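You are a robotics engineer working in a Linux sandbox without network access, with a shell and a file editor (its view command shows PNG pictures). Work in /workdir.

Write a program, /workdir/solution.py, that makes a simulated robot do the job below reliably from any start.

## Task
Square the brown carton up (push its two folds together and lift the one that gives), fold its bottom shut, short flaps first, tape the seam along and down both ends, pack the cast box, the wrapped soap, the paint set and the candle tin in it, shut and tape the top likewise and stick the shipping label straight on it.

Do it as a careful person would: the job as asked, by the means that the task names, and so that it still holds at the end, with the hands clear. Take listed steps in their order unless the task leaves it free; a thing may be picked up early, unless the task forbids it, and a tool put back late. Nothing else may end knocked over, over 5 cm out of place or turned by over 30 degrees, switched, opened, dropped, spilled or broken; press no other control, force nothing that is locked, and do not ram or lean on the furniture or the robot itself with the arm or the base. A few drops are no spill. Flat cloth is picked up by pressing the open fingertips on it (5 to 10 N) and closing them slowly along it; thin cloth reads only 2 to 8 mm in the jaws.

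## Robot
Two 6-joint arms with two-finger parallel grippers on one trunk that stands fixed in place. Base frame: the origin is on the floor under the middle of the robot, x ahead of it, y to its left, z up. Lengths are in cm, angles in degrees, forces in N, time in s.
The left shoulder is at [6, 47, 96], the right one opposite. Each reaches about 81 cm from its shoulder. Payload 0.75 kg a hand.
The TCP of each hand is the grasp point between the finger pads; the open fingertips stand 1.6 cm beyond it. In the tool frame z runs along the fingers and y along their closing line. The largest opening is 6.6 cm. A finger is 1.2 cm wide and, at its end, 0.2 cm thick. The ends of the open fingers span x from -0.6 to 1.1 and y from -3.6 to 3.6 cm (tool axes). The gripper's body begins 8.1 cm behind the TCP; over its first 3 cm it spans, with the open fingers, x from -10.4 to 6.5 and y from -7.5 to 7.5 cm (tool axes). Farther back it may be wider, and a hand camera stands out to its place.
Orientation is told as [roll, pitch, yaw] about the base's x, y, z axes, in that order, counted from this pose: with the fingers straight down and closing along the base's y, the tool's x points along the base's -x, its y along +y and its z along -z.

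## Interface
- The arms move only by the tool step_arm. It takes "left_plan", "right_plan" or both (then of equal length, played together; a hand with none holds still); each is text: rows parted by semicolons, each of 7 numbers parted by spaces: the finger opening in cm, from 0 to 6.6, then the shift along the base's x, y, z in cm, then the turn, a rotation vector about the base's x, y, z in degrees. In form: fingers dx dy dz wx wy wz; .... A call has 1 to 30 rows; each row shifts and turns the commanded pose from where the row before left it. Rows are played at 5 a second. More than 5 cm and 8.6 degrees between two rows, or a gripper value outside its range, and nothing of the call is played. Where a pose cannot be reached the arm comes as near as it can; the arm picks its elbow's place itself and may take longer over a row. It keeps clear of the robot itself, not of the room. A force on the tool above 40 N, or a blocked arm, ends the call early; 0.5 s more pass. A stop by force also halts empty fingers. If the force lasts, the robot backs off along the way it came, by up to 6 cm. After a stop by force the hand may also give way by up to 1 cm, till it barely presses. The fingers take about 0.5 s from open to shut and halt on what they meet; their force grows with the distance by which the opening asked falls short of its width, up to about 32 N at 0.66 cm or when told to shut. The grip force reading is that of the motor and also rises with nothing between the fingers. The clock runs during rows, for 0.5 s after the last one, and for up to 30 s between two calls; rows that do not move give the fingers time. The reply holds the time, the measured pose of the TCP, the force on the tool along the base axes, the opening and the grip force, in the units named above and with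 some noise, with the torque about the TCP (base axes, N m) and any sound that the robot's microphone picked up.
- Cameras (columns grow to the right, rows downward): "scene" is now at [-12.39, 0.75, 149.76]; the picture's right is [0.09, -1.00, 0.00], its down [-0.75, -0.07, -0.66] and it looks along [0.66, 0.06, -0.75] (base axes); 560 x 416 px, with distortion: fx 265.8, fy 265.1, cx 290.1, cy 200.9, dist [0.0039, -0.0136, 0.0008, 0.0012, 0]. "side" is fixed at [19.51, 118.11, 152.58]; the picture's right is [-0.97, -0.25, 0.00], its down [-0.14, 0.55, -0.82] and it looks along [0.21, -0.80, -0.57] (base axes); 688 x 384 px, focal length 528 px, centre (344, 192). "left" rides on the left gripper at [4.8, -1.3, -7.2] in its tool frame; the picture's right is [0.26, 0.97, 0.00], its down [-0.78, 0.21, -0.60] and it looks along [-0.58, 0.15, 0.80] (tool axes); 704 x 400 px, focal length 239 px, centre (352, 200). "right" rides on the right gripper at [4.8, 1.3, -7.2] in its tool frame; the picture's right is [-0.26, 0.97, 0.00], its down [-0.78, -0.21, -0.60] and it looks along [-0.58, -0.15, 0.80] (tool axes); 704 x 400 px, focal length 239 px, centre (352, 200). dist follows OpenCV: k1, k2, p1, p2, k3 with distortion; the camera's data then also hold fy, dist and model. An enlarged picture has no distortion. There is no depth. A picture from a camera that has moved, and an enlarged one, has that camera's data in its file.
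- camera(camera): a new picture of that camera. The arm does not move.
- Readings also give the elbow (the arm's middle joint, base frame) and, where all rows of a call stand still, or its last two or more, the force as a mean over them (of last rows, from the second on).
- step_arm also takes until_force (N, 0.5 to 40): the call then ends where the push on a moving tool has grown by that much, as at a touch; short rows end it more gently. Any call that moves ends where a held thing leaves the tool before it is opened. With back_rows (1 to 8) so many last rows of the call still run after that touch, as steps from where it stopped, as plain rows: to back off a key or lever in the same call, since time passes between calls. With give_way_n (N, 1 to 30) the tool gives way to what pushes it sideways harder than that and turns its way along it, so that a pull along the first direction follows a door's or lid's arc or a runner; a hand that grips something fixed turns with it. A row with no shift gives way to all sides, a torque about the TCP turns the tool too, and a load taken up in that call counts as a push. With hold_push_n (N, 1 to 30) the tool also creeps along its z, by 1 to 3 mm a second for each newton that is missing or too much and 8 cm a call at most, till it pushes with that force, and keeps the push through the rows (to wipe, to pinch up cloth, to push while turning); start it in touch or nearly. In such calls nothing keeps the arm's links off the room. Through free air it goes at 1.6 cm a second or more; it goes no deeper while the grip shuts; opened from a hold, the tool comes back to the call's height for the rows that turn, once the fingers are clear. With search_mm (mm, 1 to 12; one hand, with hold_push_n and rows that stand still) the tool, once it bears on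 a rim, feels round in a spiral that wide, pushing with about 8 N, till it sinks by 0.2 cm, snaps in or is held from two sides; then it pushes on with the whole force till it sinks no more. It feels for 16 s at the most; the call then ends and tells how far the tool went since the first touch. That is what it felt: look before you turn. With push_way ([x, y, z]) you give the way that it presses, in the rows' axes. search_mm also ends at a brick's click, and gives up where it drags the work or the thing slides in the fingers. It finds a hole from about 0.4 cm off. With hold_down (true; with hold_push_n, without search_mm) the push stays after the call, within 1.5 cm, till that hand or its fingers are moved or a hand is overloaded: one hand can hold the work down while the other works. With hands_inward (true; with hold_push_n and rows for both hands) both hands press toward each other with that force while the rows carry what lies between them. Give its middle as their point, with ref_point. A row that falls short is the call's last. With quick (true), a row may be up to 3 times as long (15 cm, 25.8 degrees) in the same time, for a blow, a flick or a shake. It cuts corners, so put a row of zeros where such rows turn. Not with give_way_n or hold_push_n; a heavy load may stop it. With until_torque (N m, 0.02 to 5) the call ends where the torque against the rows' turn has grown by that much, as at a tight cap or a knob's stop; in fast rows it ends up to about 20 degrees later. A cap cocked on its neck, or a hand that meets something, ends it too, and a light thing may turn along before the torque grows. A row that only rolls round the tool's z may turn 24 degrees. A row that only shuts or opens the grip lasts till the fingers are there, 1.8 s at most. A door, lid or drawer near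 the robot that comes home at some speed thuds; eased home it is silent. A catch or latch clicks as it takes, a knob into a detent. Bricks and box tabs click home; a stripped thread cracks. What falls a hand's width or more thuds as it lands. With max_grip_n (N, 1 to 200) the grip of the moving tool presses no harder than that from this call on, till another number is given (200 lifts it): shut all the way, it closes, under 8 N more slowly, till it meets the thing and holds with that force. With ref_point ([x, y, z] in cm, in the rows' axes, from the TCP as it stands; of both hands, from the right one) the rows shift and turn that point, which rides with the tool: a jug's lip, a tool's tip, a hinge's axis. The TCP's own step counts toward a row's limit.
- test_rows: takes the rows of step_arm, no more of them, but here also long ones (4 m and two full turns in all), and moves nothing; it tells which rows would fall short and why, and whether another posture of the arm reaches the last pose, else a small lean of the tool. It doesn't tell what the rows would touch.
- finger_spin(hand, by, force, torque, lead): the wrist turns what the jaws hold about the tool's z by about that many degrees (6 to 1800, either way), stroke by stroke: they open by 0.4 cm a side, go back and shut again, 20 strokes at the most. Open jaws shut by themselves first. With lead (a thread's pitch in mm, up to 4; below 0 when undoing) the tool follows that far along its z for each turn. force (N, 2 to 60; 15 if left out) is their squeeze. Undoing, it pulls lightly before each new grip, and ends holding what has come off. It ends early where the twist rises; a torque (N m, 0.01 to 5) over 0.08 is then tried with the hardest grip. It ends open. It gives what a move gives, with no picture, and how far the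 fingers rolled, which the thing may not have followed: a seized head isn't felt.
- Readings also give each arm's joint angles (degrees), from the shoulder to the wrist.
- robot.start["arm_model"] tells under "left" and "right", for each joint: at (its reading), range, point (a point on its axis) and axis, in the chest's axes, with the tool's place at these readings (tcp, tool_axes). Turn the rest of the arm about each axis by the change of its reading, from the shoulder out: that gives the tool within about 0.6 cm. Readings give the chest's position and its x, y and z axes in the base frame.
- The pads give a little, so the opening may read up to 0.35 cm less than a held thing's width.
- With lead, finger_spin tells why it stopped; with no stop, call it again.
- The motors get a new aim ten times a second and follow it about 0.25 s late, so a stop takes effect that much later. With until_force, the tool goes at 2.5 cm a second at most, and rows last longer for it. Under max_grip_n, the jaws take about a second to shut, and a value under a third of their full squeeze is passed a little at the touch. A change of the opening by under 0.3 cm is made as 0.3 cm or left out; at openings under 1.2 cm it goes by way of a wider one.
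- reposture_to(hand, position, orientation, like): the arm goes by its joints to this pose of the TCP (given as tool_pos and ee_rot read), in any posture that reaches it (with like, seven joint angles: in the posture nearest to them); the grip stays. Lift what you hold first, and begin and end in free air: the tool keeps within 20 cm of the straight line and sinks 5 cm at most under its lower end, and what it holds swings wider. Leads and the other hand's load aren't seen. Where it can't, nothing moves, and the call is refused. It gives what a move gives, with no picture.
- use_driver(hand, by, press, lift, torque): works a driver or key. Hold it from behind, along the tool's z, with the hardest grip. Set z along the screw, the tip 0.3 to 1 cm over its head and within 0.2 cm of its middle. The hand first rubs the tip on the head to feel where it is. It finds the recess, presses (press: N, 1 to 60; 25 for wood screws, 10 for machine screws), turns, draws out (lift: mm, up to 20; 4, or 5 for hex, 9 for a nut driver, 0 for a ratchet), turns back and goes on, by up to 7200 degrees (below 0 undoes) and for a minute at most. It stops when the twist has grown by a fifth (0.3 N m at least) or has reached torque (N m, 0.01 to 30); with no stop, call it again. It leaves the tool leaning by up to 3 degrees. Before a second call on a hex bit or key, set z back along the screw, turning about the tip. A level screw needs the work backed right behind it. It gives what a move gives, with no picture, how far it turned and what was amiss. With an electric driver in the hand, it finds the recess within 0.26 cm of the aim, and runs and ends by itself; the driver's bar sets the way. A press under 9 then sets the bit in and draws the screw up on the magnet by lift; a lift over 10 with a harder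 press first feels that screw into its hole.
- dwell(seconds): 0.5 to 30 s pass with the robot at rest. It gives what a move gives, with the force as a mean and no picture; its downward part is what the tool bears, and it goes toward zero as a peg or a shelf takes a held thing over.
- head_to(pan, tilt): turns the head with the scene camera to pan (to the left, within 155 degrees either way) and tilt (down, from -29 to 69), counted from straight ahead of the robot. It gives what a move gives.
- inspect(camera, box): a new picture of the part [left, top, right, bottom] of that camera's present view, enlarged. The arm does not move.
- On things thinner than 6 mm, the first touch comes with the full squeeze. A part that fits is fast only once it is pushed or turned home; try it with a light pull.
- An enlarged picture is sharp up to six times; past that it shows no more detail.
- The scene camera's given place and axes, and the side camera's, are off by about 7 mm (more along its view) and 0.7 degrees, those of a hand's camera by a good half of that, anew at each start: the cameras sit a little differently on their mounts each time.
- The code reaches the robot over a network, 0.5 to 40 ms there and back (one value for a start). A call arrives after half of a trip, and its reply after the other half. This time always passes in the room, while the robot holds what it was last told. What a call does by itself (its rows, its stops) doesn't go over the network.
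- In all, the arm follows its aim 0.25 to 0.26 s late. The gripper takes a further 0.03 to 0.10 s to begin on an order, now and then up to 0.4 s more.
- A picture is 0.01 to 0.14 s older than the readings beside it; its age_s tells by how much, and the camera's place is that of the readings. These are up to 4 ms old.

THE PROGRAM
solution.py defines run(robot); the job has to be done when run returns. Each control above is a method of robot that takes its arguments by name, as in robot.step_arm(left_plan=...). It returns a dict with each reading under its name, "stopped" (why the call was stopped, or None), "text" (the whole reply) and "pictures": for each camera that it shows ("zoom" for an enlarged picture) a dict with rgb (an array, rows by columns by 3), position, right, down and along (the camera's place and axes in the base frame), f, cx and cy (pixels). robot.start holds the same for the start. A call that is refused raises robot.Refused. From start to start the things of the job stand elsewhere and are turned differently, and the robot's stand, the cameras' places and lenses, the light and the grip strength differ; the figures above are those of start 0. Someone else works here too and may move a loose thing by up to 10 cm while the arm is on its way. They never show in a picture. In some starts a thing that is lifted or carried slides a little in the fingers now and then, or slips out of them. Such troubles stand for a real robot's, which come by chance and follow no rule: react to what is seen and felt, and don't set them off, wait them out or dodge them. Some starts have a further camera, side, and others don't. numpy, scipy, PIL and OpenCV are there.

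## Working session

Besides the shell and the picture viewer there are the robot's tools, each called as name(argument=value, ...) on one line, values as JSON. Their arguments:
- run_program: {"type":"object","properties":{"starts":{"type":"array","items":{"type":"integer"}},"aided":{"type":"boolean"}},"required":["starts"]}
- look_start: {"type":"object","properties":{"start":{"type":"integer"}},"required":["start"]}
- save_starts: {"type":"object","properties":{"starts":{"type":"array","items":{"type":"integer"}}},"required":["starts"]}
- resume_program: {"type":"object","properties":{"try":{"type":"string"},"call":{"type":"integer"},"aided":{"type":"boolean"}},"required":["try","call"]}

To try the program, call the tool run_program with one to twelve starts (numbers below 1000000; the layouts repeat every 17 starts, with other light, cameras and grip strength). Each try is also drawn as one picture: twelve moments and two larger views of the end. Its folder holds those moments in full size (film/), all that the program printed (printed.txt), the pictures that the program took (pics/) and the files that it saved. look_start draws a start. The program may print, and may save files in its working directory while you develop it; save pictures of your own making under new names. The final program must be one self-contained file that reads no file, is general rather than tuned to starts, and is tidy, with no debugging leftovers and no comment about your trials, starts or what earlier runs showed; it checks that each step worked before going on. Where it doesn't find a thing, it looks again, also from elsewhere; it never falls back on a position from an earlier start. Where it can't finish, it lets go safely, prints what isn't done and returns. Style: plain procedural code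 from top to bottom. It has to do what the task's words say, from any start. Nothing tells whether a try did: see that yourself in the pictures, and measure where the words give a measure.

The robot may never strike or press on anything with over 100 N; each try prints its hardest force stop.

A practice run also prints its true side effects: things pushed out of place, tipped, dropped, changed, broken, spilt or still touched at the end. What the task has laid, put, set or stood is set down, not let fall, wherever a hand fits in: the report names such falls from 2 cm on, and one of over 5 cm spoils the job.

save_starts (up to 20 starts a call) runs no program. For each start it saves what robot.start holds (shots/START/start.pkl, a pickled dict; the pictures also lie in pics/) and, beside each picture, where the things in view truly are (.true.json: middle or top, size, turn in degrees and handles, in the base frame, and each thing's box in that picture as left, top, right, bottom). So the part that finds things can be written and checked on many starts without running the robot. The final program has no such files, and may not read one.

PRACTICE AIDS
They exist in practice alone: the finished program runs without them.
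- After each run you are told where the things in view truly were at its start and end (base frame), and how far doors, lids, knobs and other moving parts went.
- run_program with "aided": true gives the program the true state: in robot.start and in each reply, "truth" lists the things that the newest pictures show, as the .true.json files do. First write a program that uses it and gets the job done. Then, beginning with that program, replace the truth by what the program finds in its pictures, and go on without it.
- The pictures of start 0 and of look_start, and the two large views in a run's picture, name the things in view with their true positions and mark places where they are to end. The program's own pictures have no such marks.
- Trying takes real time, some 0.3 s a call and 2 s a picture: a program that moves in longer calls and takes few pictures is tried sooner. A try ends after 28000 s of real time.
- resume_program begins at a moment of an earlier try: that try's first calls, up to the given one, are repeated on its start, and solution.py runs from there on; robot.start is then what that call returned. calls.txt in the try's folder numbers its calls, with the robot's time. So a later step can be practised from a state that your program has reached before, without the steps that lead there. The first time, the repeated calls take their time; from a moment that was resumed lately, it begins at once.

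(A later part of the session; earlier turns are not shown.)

run_program(starts=[187,189,190,191,192,197,202,203], aided=true)

```text
start 187: the program ran to its end; ended at 767 s after 317 calls; force stops 9, the hardest at 44 N; side effects: none; picture: runs/082_start187/film.png
truly, at the start (base frame, cm): brown carton middle [42.9, 10.0, 74.2], turned -78.0 degrees; cast box middle [39.6, 32.7, 75.5], turned -108.0 degrees; brown carton inside top [38.8, 9.1, 81.8], turned -78.0 degrees; wrapped soap middle [47.6, 32.6, 75.3], turned -90.0 degrees; paint set middle [39.2, -26.5, 75.6], turned -86.0 degrees; candle tin middle [38.5, 43.7, 75.8], turned -109.0 degrees; shipping label middle [62.8, 43.6, 81.5], turned -102.0 degrees; brown carton back bottom flap middle [37.5, -6.5, 75.1], turned to 0.0 degrees (shut 90.0, open 0.0); brown carton front bottom flap middle [34.4, 8.2, 74.2], turned to 0.0 degrees (shut 90.0, open 0.0); brown carton left bottom flap middle [34.1, 11.7, 74.8], turned to 0.0 degrees (shut 90.0, open 0.0); label feeder middle [65.3, 43.1, 77.7], turned -102.0 degrees; brown carton back wall middle [45.9, -4.7, 75.1], turned to 178.0 degrees (shut 90.0, open 0.0); brown carton left top flap middle [50.3, 15.1, 74.8], turned to 0.0 degrees (shut 90.0, open 0.0); brown carton left wall middle [42.2, 13.4, 74.8], turned to 2.0 degrees (shut 90.0, open 0.0); brown carton front top flap middle [51.3, 11.7, 74.2], turned to 0.0 degrees (shut 90.0, open 0.0); brown carton back top flap middle [54.4, -3.0, 75.1], turned to 0.0 degrees (shut 90.0, open 0.0)
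truly, at the end (base frame, cm): brown carton middle [42.2, -21.5, 79.0], turned -173.0 degrees; cast box middle [41.9, -16.6, 78.6], turned 97.0 degrees; brown carton inside top [41.2, -13.7, 75.1], turned -173.0 degrees; wrapped soap middle [39.7, -15.9, 76.1], turned 97.0 degrees; paint set middle [39.3, -26.7, 75.6], turned -86.0 degrees; candle tin middle [40.7, 5.9, 75.8], turned 131.0 degrees; shipping label middle [62.8, 43.6, 81.5], turned -102.0 degrees; brown carton back top flap middle [40.5, -3.4, 86.8], turned to -55.8 degrees (shut 90.0, open 0.0); brown carton back wall middle [40.9, -6.2, 79.7], turned to 87.9 degrees (shut 90.0, open 0.0); label feeder middle [65.3, 43.1, 77.7], turned -102.0 degrees; brown carton left top flap middle [52.8, -12.8, 87.6], turned to -1.2 degrees (shut 90.0, open 0.0); brown carton back bottom flap middle [41.3, -9.7, 74.5], turned to 87.2 degrees (shut 90.0, open 0.0); brown carton left wall middle [52.6, -12.4, 79.3], turned to 92.1 degrees (shut 90.0, open 0.0); brown carton left bottom flap middle [48.8, -12.6, 75.3], turned to 95.7 degrees (shut 90.0, open 0.0); brown carton right top flap middle [30.6, -15.6, 87.6], turned to 0.7 degrees (shut 90.0, open 0.0); brown carton right wall middle [30.5, -15.2, 79.3], turned to 92.1 degrees (shut 90.0, open 0.0)
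truly, parts that move: brown carton back bottom flap turns from 90 (shut) to 0 (open) degrees: 0 at the start, -1.5 to 90.8 on the way, 87.2 at the end; brown carton front bottom flap turns from 90 (shut) to 0 (open) degrees: 0 at the start, -1.4 to 91 on the way, 88.6 at the end; brown carton left bottom flap turns from 90 (shut) to 0 (open) degrees: 0 at the start, 0 to 170.5 on the way, 95.7 at the end; brown carton back wall turns from 90 (shut) to 0 (open) degrees: 178 at the start, 45 to 178 on the way, 87.9 at the end; brown carton left top flap turns from 90 (shut) to 0 (open) degrees: 0 at the start, -1.4 to 0 on the way, -1.2 at the end; brown carton left wall turns from 90 (shut) to 0 (open) degrees: 2 at the start, 2 to 135 on the way, 92.1 at the end; brown carton front top flap turns from 90 (shut) to 0 (open) degrees: 0 at the start, -7.2 to 1.5 on the way, -0.9 at the end; brown carton back top flap turns from 90 (shut) to 0 (open) degrees: 0 at the start, -111.6 to 1 on the way, -55.8 at the end

start 189: the program ran to its end; ended at 471 s after 188 calls; force stops 0; side effects: none; picture: runs/082_start189/film.png
truly, at the start (base frame, cm): brown carton middle [36.4, 4.0, 74.2], turned -102.0 degrees; cast box middle [34.3, 25.6, 75.5], turned 50.0 degrees; brown carton inside top [32.3, 4.8, 81.8], turned -102.0 degrees; wrapped soap middle [29.3, 37.9, 75.3], turned -9.0 degrees; paint set middle [22.9, -32.3, 75.6], turned -76.0 degrees; candle tin middle [47.3, 42.6, 75.8], turned 169.0 degrees; shipping label middle [51.3, 21.5, 81.5], turned -95.0 degrees; brown carton back bottom flap middle [24.8, -8.9, 75.1], turned to 0.0 degrees (shut 90.0, open 0.0); brown carton back wall middle [33.2, -10.7, 75.1], turned to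 178.0 degrees (shut 90.0, open 0.0); brown carton front bottom flap middle [28.0, 5.8, 74.2], turned to 0.0 degrees (shut 90.0, open 0.0); brown carton left bottom flap middle [29.1, 9.1, 74.8], turned to 0.0 degrees (shut 90.0, open 0.0); brown carton back top flap middle [41.7, -12.5, 75.1], turned to 0.0 degrees (shut 90.0, open 0.0); brown carton left wall middle [37.2, 7.4, 74.8], turned to 2.0 degrees (shut 90.0, open 0.0); label feeder middle [53.9, 21.3, 77.7], turned -95.0 degrees; brown carton front top flap middle [44.8, 2.1, 74.2], turned to 0.0 degrees (shut 90.0, open 0.0); brown carton left top flap middle [45.2, 5.6, 74.8], turned to 0.0 degrees (shut 90.0, open 0.0)
truly, at the end (base frame, cm): brown carton middle [44.6, 33.6, 89.4], turned 56.0 degrees; cast box middle [34.3, 25.6, 75.5], turned 50.0 degrees; brown carton inside top [38.1, 37.8, 93.5], turned 56.0 degrees; wrapped soap middle [29.3, 37.9, 75.3], turned -9.0 degrees; paint set middle [22.9, -32.3, 75.6], turned -76.0 degrees; candle tin middle [47.3, 42.7, 75.8], turned 169.0 degrees; shipping label middle [51.3, 21.5, 81.5], turned -95.0 degrees; brown carton back bottom flap middle [35.1, 40.3, 94.2], turned to 89.2 degrees (shut 90.0, open 0.0); brown carton back wall middle [32.1, 42.6, 89.3], turned to 91.9 degrees (shut 90.0, open 0.0); brown carton front bottom flap middle [41.3, 35.6, 94.2], turned to 90.4 degrees (shut 90.0, open 0.0); brown carton left bottom flap middle [34.2, 31.8, 93.1], turned to 97.0 degrees (shut 90.0, open 0.0); brown carton back top flap middle [32.4, 42.7, 80.6], turned to 1.4 degrees (shut 90.0, open 0.0); brown carton left wall middle [32.1, 28.8, 89.0], turned to 88.1 degrees (shut 90.0, open 0.0); brown carton left top flap middle [32.3, 29.0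, 80.8], turned to 1.2 degrees (shut 90.0, open 0.0); brown carton front top flap middle [44.8, 33.8, 80.8], turned to 0.8 degrees (shut 90.0, open 0.0); red tape gun middle [44.8, -40.6, 76.9], turned 48.0 degrees
truly, parts that move: brown carton back bottom flap turns from 90 (shut) to 0 (open) degrees: 0 at the start, 0 to 90.7 on the way, 89.2 at the end; brown carton back wall turns from 90 (shut) to 0 (open) degrees: 178 at the start, 45 to 178 on the way, 91.9 at the end; brown carton front bottom flap turns from 90 (shut) to 0 (open) degrees: 0 at the start, 0 to 91 on the way, 90.4 at the end; brown carton left bottom flap turns from 90 (shut) to 0 (open) degrees: 0 at the start, -1 to 168.9 on the way, 97 at the end; brown carton back top flap turns from 90 (shut) to 0 (open) degrees: 0 at the start, -1.3 to 2.1 on the way, 1.4 at the end; brown carton left wall turns from 90 (shut) to 0 (open) degrees: 2 at the start, 2 to 135 on the way, 88.1 at the end; brown carton front top flap turns from 90 (shut) to 0 (open) degrees: 0 at the start, 0 to 3.1 on the way, 0.8 at the end; brown carton left top flap turns from 90 (shut) to 0 (open) degrees: 0 at the start, 0 to 3.2 on the way, 1.2 at the end

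start 190: the program ran to its end; ended at 191 s after 78 calls; force stops 0; side effects: order carton left bottom is still touched; order carton back bottom is still touched; picture: runs/082_start190/film.png
truly, at the start (base frame, cm): brown carton middle [39.5, -15.3, 74.2], turned -64.0 degrees; cast box middle [30.8, 26.5, 75.5], turned 46.0 degrees; brown carton inside top [35.7, -17.2, 81.8], turned -64.0 degrees; wrapped soap middle [28.6, 10.8, 75.3], turned -73.0 degrees; paint set middle [23.4, -33.4, 75.6], turned -103.0 degrees; candle tin middle [41.3, 27.5, 75.8], turned -148.0 degrees; shipping label middle [40.7, 11.0, 81.5], turned -126.0 degrees; label feeder middle [42.8, 9.5, 77.7], turned -126.0 degrees; brown carton left bottom flap middle [30.5, -15.7, 74.8], turned to 0.0 degrees (shut 90.0, open 0.0); brown carton front bottom flap middle [31.7, -19.1, 74.2], turned to 0.0 degrees (shut 90.0, open 0.0); brown carton left wall middle [37.9, -12.2, 74.8], turned to 2.0 degrees (shut 90.0, open 0.0); brown carton back bottom flap middle [38.2, -32.6, 75.1], turned to 0.0 degrees (shut 90.0, open 0.0); brown carton left top flap middle [45.4, -8.6, 74.8], turned to 0.0 degrees (shut 90.0, open 0.0); brown carton back wall middle [46.0, -28.8, 75.1], turned to 178.0 degrees (shut 90.0, open 0.0); brown carton front top flap middle [47.2, -11.6, 74.2], turned to 0.0 degrees (shut 90.0, open 0.0); brown carton back top flap middle [53.7, -25.1, 75.1], turned to 0.0 degrees (shut 90.0, open 0.0)
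truly, at the end (base frame, cm): brown carton middle [24.4, 53.3, 89.7], turned -97.0 degrees; cast box middle [30.8, 26.5, 75.5], turned 46.0 degrees; brown carton inside top [27.1, 48.2, 96.3], turned -97.0 degrees; wrapped soap middle [28.6, 10.8, 75.3], turned -73.0 degrees; paint set middle [23.4, -33.4, 75.6], turned -103.0 degrees; candle tin middle [41.3, 27.5, 75.8], turned -148.0 degrees; shipping label middle [40.7, 11.0, 81.5], turned -126.0 degrees; brown carton left bottom flap middle [25.7, 57.2, 106.2], turned to -14.1 degrees (shut 90.0, open 0.0); brown carton left wall middle [31.1, 59.5, 100.6], turned to 95.8 degrees (shut 90.0, open 0.0); brown carton back bottom flap middle [30.0, 44.3, 103.9], turned to -2.5 degrees (shut 90.0, open 0.0); brown carton back wall middle [35.7, 47.6, 98.4], turned to 84.2 degrees (shut 90.0, open 0.0); brown carton front bottom flap middle [18.6, 50.0, 95.2], turned to 1.1 degrees (shut 90.0, open 0.0); brown carton left top flap middle [36.7, 62.1, 95.1], turned to 8.2 degrees (shut 90.0, open 0.0); brown carton back top flap middle [41.5, 50.9, 92.9], turned to 1.3 degrees (shut 90.0, open 0.0); brown carton right bottom flap middle [23.5, 39.0, 93.1], turned to 11.1 degrees (shut 90.0, open 0.0); brown carton front top flap middle [30.2, 56.6, 84.2], turned to 0.1 degrees (shut 90.0, open 0.0)
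truly, parts that move: brown carton left bottom flap turns from 90 (shut) to 0 (open) degrees: 0 at the start, -19.6 to 0.6 on the way, -14.1 at the end; brown carton front bottom flap turns from 90 (shut) to 0 (open) degrees: 0 at the start, 0 to 1.3 on the way, 1.1 at the end; brown carton left wall turns from 90 (shut) to 0 (open) degrees: 2 at the start, 2 to 135.1 on the way, 95.8 at the end; brown carton back bottom flap turns from 90 (shut) to 0 (open) degrees: 0 at the start, -6.9 to 0 on the way, -2.5 at the end; brown carton left top flap turns from 90 (shut) to 0 (open) degrees: 0 at the start, -1.3 to 21.6 on the way, 8.2 at the end; brown carton back wall turns from 90 (shut) to 0 (open) degrees: 178 at the start, 45 to 178 on the way, 84.2 at the end; brown carton front top flap turns from 90 (shut) to 0 (open) degrees: 0 at the start, 0 to 1 on the way, 0.1 at the end; brown carton back top flap turns from 90 (shut) to 0 (open) degrees: 0 at the start, -14.8 to 1.4 on the way, 1.3 at the end

start 191: the program ran to its end; ended at 422 s after 173 calls; force stops 0; side effects: none; picture: runs/082_start191/film.png
truly, at the start (base frame, cm): brown carton middle [40.8, 7.9, 74.2], turned -90.0 degrees; cast box middle [24.0, 23.3, 75.5], turned 106.0 degrees; brown carton inside top [36.6, 7.9, 81.8], turned -90.0 degrees; wrapped soap middle [35.8, 27.4, 75.3], turned 7.0 degrees; paint set middle [23.6, -24.6, 75.6], turned -79.0 degrees; candle tin middle [38.9, 36.7, 75.8], turned 101.0 degrees; shipping label middle [52.5, 25.0, 81.5], turned -91.0 degrees; brown carton back bottom flap middle [32.2, -7.1, 75.1], turned to 0.0 degrees (shut 90.0, open 0.0); brown carton back wall middle [40.9, -7.0, 75.1], turned to 178.0 degrees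 (shut 90.0, open 0.0); brown carton front bottom flap middle [32.1, 7.9, 74.2], turned to 0.0 degrees (shut 90.0, open 0.0); brown carton back top flap middle [49.5, -7.0, 75.1], turned to 0.0 degrees (shut 90.0, open 0.0); brown carton left bottom flap middle [32.5, 11.4, 74.8], turned to 0.0 degrees (shut 90.0, open 0.0); brown carton left wall middle [40.7, 11.5, 74.8], turned to 2.0 degrees (shut 90.0, open 0.0); brown carton front top flap middle [49.4, 8.0, 74.2], turned to 0.0 degrees (shut 90.0, open 0.0); brown carton left top flap middle [49.0, 11.5, 74.8], turned to 0.0 degrees (shut 90.0, open 0.0); label feeder middle [55.1, 25.0, 77.7], turned -91.0 degrees
truly, at the end (base frame, cm): brown carton middle [34.9, -4.3, 86.4], turned -58.0 degrees; cast box middle [24.5, 25.3, 75.5], turned 101.0 degrees; brown carton inside top [41.4, -0.3, 90.6], turned -58.0 degrees; wrapped soap middle [35.1, 27.0, 75.3], turned 5.0 degrees; paint set middle [23.6, -24.6, 75.6], turned -79.0 degrees; candle tin middle [38.9, 36.7, 75.8], turned 101.0 degrees; shipping label middle [52.5, 25.0, 81.5], turned -91.0 degrees; candle jar middle [36.0, -80.5, 77.0], turned -90.0 degrees; red tape gun middle [43.2, -32.6, 76.9], turned 37.0 degrees; candle jar middle [45.5, -80.5, 77.0], turned -90.0 degrees
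truly, parts that move: brown carton back bottom flap turns from 90 (shut) to 0 (open) degrees: 0 at the start, -6.6 to 90.7 on the way, 50.5 at the end; brown carton back wall turns from 90 (shut) to 0 (open) degrees: 178 at the start, 45 to 178 on the way, 92.1 at the end; brown carton front bottom flap turns from 90 (shut) to 0 (open) degrees: 0 at the start, 0 to 91.4 on the way, 53.8 at the end; brown carton back top flap turns from 90 (shut) to 0 (open) degrees: 0 at the start, -1.5 to 5 on the way, 0.9 at the end; brown carton left bottom flap turns from 90 (shut) to 0 (open) degrees: 0 at the start, -0.8 to 172 on the way, 100.9 at the end; brown carton left wall turns from 90 (shut) to 0 (open) degrees: 2 at the start, 2 to 135 on the way, 87.9 at the end; brown carton front top flap turns from 90 (shut) to 0 (open) degrees: 0 at the start, -0.3 to 2.7 on the way, 0.3 at the end; brown carton left top flap turns from 90 (shut) to 0 (open) degrees: 0 at the start, 0 to 0 on the way, -0 at the end

start 192: the program ran to its end; ended at 1103 s after 424 calls; force stops 1, the hardest at 40 N; side effects: none; picture: runs/082_start192/film.png
truly, at the start (base frame, cm): brown carton middle [35.5, -2.5, 74.2], turned -90.0 degrees; cast box middle [25.5, 17.5, 75.5], turned -88.0 degrees; brown carton inside top [31.3, -2.5, 81.8], turned -90.0 degrees; wrapped soap middle [36.0, 25.9, 75.3], turned 129.0 degrees; paint set middle [24.5, -37.0, 75.6], turned -88.0 degrees; candle tin middle [30.4, 36.7, 75.8], turned 179.0 degrees; shipping label middle [47.5, 23.0, 81.5], turned -90.0 degrees; brown carton back wall middle [35.5, -17.5, 75.1], turned to 178.0 degrees (shut 90.0, open 0.0); brown carton back bottom flap middle [26.9, -17.5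, 75.1], turned to 0.0 degrees (shut 90.0, open 0.0); label feeder middle [50.1, 23.0, 77.7], turned -90.0 degrees; brown carton left wall middle [35.5, 1.0, 74.8], turned to 2.0 degrees (shut 90.0, open 0.0); brown carton front bottom flap middle [26.9, -2.5, 74.2], turned to 0.0 degrees (shut 90.0, open 0.0); brown carton back top flap middle [44.1, -17.5, 75.1], turned to 0.0 degrees (shut 90.0, open 0.0); brown carton left bottom flap middle [27.3, 1.0, 74.8], turned to 0.0 degrees (shut 90.0, open 0.0); brown carton front top flap middle [44.1, -2.5, 74.2], turned to 0.0 degrees (shut 90.0, open 0.0); brown carton left top flap middle [43.7, 1.0, 74.8], turned to 0.0 degrees (shut 90.0, open 0.0)
truly, at the end (base frame, cm): brown carton middle [30.9, -10.7, 79.0], turned 165.0 degrees; cast box middle [27.4, -5.2, 76.2], turned -102.0 degrees; brown carton inside top [32.9, -3.3, 74.8], turned 165.0 degrees; wrapped soap middle [32.7, -6.6, 76.9], turned 79.0 degrees; paint set middle [36.3, -4.5, 76.3], turned -102.0 degrees; candle tin middle [31.7, 1.1, 77.4], turned 60.0 degrees; shipping label middle [33.5, -0.2, 84.0], turned -104.0 degrees; red tape gun middle [43.8, -46.9, 76.9], turned 30.0 degrees
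truly, parts that move: brown carton back wall turns from 90 (shut) to 0 (open) degrees: 178 at the start, 45 to 178 on the way, 91.5 at the end; brown carton back bottom flap turns from 90 (shut) to 0 (open) degrees: 0 at the start, 0 to 90.7 on the way, 90 at the end; brown carton left wall turns from 90 (shut) to 0 (open) degrees: 2 at the start, 2 to 135 on the way, 88.5 at the end; brown carton front bottom flap turns from 90 (shut) to 0 (open) degrees: 0 at the start, 0 to 91 on the way, 90 at the end; brown carton back top flap turns from 90 (shut) to 0 (open) degrees: 0 at the start, -114.8 to 90.5 on the way, 90.3 at the end; brown carton left bottom flap turns from 90 (shut) to 0 (open) degrees: 0 at the start, -1.8 to 167.8 on the way, 89.7 at the end; brown carton front top flap turns from 90 (shut) to 0 (open) degrees: 0 at the start, -0.3 to 90.7 on the way, 89.8 at the end; brown carton left top flap turns from 90 (shut) to 0 (open) degrees: 0 at the start, -5.9 to 169.5 on the way, 98.2 at the end

start 197: the program ran to its end; ended at 1023 s after 405 calls; force stops 0; side effects: none; picture: runs/082_start197/film.png
truly, at the start (base frame, cm): cast box middle [30.4, 16.9, 75.5], turned -149.0 degrees; brown carton inside top [25.1, -18.1, 81.8], turned -68.0 degrees; wrapped soap middle [34.8, 6.1, 75.3], turned 45.0 degrees; paint set middle [22.0, -46.4, 75.6], turned -85.0 degrees; candle tin middle [38.5, 31.1, 75.8], turned 73.0 degrees; shipping label middle [49.3, 10.4, 81.5], turned -72.0 degrees; brown carton back wall middle [34.7, -30.4, 75.1], turned to 178.0 degrees (shut 90.0, open 0.0); brown carton back top flap middle [42.7, -27.1, 75.1], turned to 0.0 degrees (shut 90.0, open 0.0); brown carton back bottom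 flap middle [26.7, -33.6, 75.1], turned to 0.0 degrees (shut 90.0, open 0.0); brown carton left top flap middle [35.3, -10.1, 74.8], turned to 0.0 degrees (shut 90.0, open 0.0); label feeder middle [51.8, 11.2, 77.7], turned -72.0 degrees; brown carton front top flap middle [37.0, -13.2, 74.2], turned to 0.0 degrees (shut 90.0, open 0.0); brown carton left wall middle [27.7, -13.3, 74.8], turned to 2.0 degrees (shut 90.0, open 0.0); brown carton front bottom flap middle [21.0, -19.8, 74.2], turned to 0.0 degrees (shut 90.0, open 0.0); brown carton left bottom flap middle [20.0, -16.4, 74.8], turned to 0.0 degrees (shut 90.0, open 0.0); leaflet middle [69.1, -23.7, 87.3], turned -94.0 degrees
truly, at the end (base frame, cm): brown carton middle [33.0, -25.0, 79.0], turned -178.0 degrees; cast box middle [27.4, 9.1, 75.5], turned -89.0 degrees; brown carton inside top [32.7, -17.3, 74.8], turned -178.0 degrees; wrapped soap middle [31.2, 17.1, 75.3], turned 72.0 degrees; paint set middle [22.0, -46.4, 75.6], turned -85.0 degrees; candle tin middle [30.4, 1.5, 75.8], turned -15.0 degrees; shipping label middle [49.3, 10.4, 81.5], turned -72.0 degrees; red tape gun middle [46.2, -59.4, 76.9], turned 16.0 degrees; brown carton front top flap middle [33.0, -24.9, 87.7], turned to 0.7 degrees (shut 90.0, open 0.0); brown carton right top flap middle [21.2, -17.7, 87.3], turned to -0.0 degrees (shut 90.0, open 0.0)
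truly, parts that move: brown carton back wall turns from 90 (shut) to 0 (open) degrees: 178 at the start, 45 to 178 on the way, 92.6 at the end; brown carton back top flap turns from 90 (shut) to 0 (open) degrees: 0 at the start, -119 to 2.7 on the way, -39.2 at the end; brown carton back bottom flap turns from 90 (shut) to 0 (open) degrees: 0 at the start, -1 to 90.7 on the way, 89.9 at the end; brown carton left top flap turns from 90 (shut) to 0 (open) degrees: 0 at the start, -1.5 to 0.9 on the way, -1.2 at the end; brown carton front top flap turns from 90 (shut) to 0 (open) degrees: 0 at the start, -1.4 to 6.6 on the way, 0.7 at the end; brown carton left wall turns from 90 (shut) to 0 (open) degrees: 2 at the start, 2 to 135 on the way, 87.4 at the end; brown carton front bottom flap turns from 90 (shut) to 0 (open) degrees: 0 at the start, -0.9 to 90.8 on the way, 90 at the end; brown carton left bottom flap turns from 90 (shut) to 0 (open) degrees: 0 at the start, -2.1 to 165.4 on the way, 93.8 at the end

start 202: the program ran to its end; ended at 978 s after 383 calls; force stops 0; side effects: none; picture: runs/082_start202/film.png
truly, at the start (base frame, cm): brown carton middle [35.5, -12.5, 74.2], turned -90.0 degrees; cast box middle [25.5, 7.5, 75.5], turned -88.0 degrees; brown carton inside top [31.3, -12.5, 81.8], turned -90.0 degrees; wrapped soap middle [37.5, 7.0, 75.3], turned 151.0 degrees; paint set middle [24.5, -47.0, 75.6], turned -88.0 degrees; candle tin middle [36.1, 21.9, 75.8], turned 41.0 degrees; shipping label middle [47.5, 13.0, 81.5], turned -90.0 degrees; brown carton back top flap middle [44.1, -27.5, 75.1], turned to 0.0 degrees (shut 90.0, open 0.0); brown carton right top flap middle [43.7, -31.0, 74.4], turned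 to -0.0 degrees (shut 90.0, open 0.0); brown carton back wall middle [35.5, -27.5, 75.1], turned to 178.0 degrees (shut 90.0, open 0.0); brown carton right wall middle [35.5, -31.0, 74.4], turned to 2.0 degrees (shut 90.0, open 0.0); brown carton right bottom flap middle [27.3, -31.0, 74.4], turned to -0.0 degrees (shut 90.0, open 0.0); brown carton back bottom flap middle [26.9, -27.5, 75.1], turned to 0.0 degrees (shut 90.0, open 0.0); red tape gun middle [42.9, -54.4, 76.9], turned 32.0 degrees; brown carton front top flap middle [44.1, -12.5, 74.2], turned to 0.0 degrees (shut 90.0, open 0.0); brown carton left top flap middle [43.7, -9.0, 74.8], turned to 0.0 degrees (shut 90.0, open 0.0)
truly, at the end (base frame, cm): brown carton middle [32.6, -24.1, 79.0], turned -179.0 degrees; cast box middle [31.6, 9.1, 75.5], turned -89.0 degrees; brown carton inside top [32.5, -16.4, 74.8], turned -179.0 degrees; wrapped soap middle [30.5, 17.2, 75.3], turned 91.0 degrees; paint set middle [24.5, -47.0, 75.6], turned -88.0 degrees; candle tin middle [31.4, 1.8, 75.8], turned -48.0 degrees; shipping label middle [47.5, 13.0, 81.5], turned -90.0 degrees; label feeder middle [50.1, 13.0, 77.7], turned -90.0 degrees; brown carton back top flap middle [32.3, -6.1, 86.6], turned to -42.5 degrees (shut 90.0, open 0.0); brown carton back wall middle [32.3, -8.7, 79.0], turned to 90.5 degrees (shut 90.0, open 0.0); red tape gun middle [43.2, -56.5, 76.9], turned 30.0 degrees; brown carton back bottom flap middle [32.4, -12.6, 74.2], turned to 89.9 degrees (shut 90.0, open 0.0); brown carton left top flap middle [43.7, -16.2, 87.2], turned to -1.2 degrees (shut 90.0, open 0.0); brown carton right top flap middle [21.3, -16.6, 87.2], turned to 0.3 degrees (shut 90.0, open 0.0); brown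 carton front top flap middle [32.6, -24.0, 87.6], turned to 1.0 degrees (shut 90.0, open 0.0); brown carton left wall middle [43.6, -16.3, 79.0], turned to 89.5 degrees (shut 90.0, open 0.0)
truly, parts that move: brown carton back top flap turns from 90 (shut) to 0 (open) degrees: 0 at the start, -111.8 to 1.1 on the way, -42.5 at the end; brown carton right top flap turns from 90 (shut) to 0 (open) degrees: -0 at the start, -0 to 0.4 on the way, 0.3 at the end; brown carton back wall turns from 90 (shut) to 0 (open) degrees: 178 at the start, 45 to 178 on the way, 90.5 at the end; brown carton right wall turns from 90 (shut) to 0 (open) degrees: 2 at the start, 2 to 135 on the way, 89.5 at the end; brown carton right bottom flap turns from 90 (shut) to 0 (open) degrees: -0 at the start, -1.9 to 168.1 on the way, 92.9 at the end; brown carton back bottom flap turns from 90 (shut) to 0 (open) degrees: 0 at the start, 0 to 90.9 on the way, 89.9 at the end; brown carton front top flap turns from 90 (shut) to 0 (open) degrees: 0 at the start, -0.8 to 4.1 on the way, 1 at the end; brown carton left top flap turns from 90 (shut) to 0 (open) degrees: 0 at the start, -1.4 to 0 on the way, -1.2 at the end

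start 203: the program ran to its end; ended at 668 s after 243 calls; force stops 0; side effects: none; picture: runs/082_start203/film.png
truly, at the start (base frame, cm): cast box middle [29.8, 22.7, 75.5], turned 0.0 degrees; brown carton inside top [32.1, 0.6, 81.8], turned -64.0 degrees; wrapped soap middle [40.3, 26.5, 75.3], turned -84.0 degrees; paint set middle [26.2, -32.1, 75.6], turned -53.0 degrees; candle tin middle [39.8, 48.3, 75.8], turned -37.0 degrees; shipping label middle [51.2, 25.9, 81.5], turned -107.0 degrees; label feeder middle [53.7, 25.1, 77.7], turned -107.0 degrees; brown carton left top flap middle [41.7, 9.3, 74.8], turned to 0.0 degrees (shut 90.0, open 0.0); brown carton front bottom flap middle [28.1, -1.4, 74.2], turned to 0.0 degrees (shut 90.0, open 0.0); brown carton left bottom flap middle [26.9, 1.9, 74.8], turned to 0.0 degrees (shut 90.0, open 0.0); brown carton back bottom flap middle [34.8, -14.8, 75.1], turned to 0.0 degrees (shut 90.0, open 0.0); brown carton front top flap middle [43.6, 6.3, 74.2], turned to 0.0 degrees (shut 90.0, open 0.0); brown carton left wall middle [34.3, 5.6, 74.8], turned to 2.0 degrees (shut 90.0, open 0.0); brown carton back wall middle [42.5, -11.0, 75.1], turned to 178.0 degrees (shut 90.0, open 0.0); brown carton back top flap middle [50.2, -7.1, 75.1], turned to 0.0 degrees (shut 90.0, open 0.0); leaflet middle [76.0, 3.7, 87.3], turned -89.0 degrees
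truly, at the end (base frame, cm): brown carton middle [37.6, -15.6, 86.4], turned -33.0 degrees; cast box middle [29.8, 22.7, 75.5], turned 0.0 degrees; brown carton inside top [41.8, -9.2, 90.6], turned -33.0 degrees; wrapped soap middle [43.3, 35.4, 75.3], turned -92.0 degrees; paint set middle [26.2, -32.1, 75.6], turned -53.0 degrees; candle tin middle [39.8, 48.3, 75.8], turned -37.0 degrees; shipping label middle [51.2, 25.9, 81.5], turned -107.0 degrees; candle jar middle [36.0, -80.5, 77.0], turned -90.0 degrees; red tape gun middle [48.6, -37.6, 76.9], turned 30.0 degrees; candle jar middle [45.5, -80.5, 77.0], turned -90.0 degrees
truly, parts that move: brown carton left top flap turns from 90 (shut) to 0 (open) degrees: 0 at the start, 0 to 0 on the way, -0 at the end; brown carton front bottom flap turns from 90 (shut) to 0 (open) degrees: 0 at the start, 0 to 90.8 on the way, 44.2 at the end; brown carton left bottom flap turns from 90 (shut) to 0 (open) degrees: 0 at the start, -1.8 to 168.9 on the way, 97.1 at the end; brown carton back bottom flap turns from 90 (shut) to 0 (open) degrees: 0 at the start, 0 to 90.8 on the way, 42.6 at the end; brown carton front top flap turns from 90 (shut) to 0 (open) degrees: 0 at the start, 0 to 1.7 on the way, 1 at the end; brown carton left wall turns from 90 (shut) to 0 (open) degrees: 2 at the start, 2 to 135 on the way, 87.8 at the end; brown carton back wall turns from 90 (shut) to 0 (open) degrees: 178 at the start, 45 to 178 on the way, 92.2 at the end; brown carton back top flap turns from 90 (shut) to 0 (open) degrees: 0 at the start, -0.7 to 5.7 on the way, 0.9 at the end
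```

```bash
cd /workdir && wc -l dev/src/*.py && ls runs | tail -10
```

```text
  334 dev/src/10_base.py
   52 dev/src/20_camera.py
   84 dev/src/30_cal.py
  268 dev/src/40_see.py
   55 dev/src/50_plan.py
  233 dev/src/60_square.py
  223 dev/src/70_flaps.py
  160 dev/src/80_tape.py
  216 dev/src/85_pack.py
   83 dev/src/90_label.py
   46 dev/src/99.py
 1754 total
081_start176
081_start177
082_start187
082_start189
082_start190
082_start191
082_start192
082_start197
082_start202
082_start203
```

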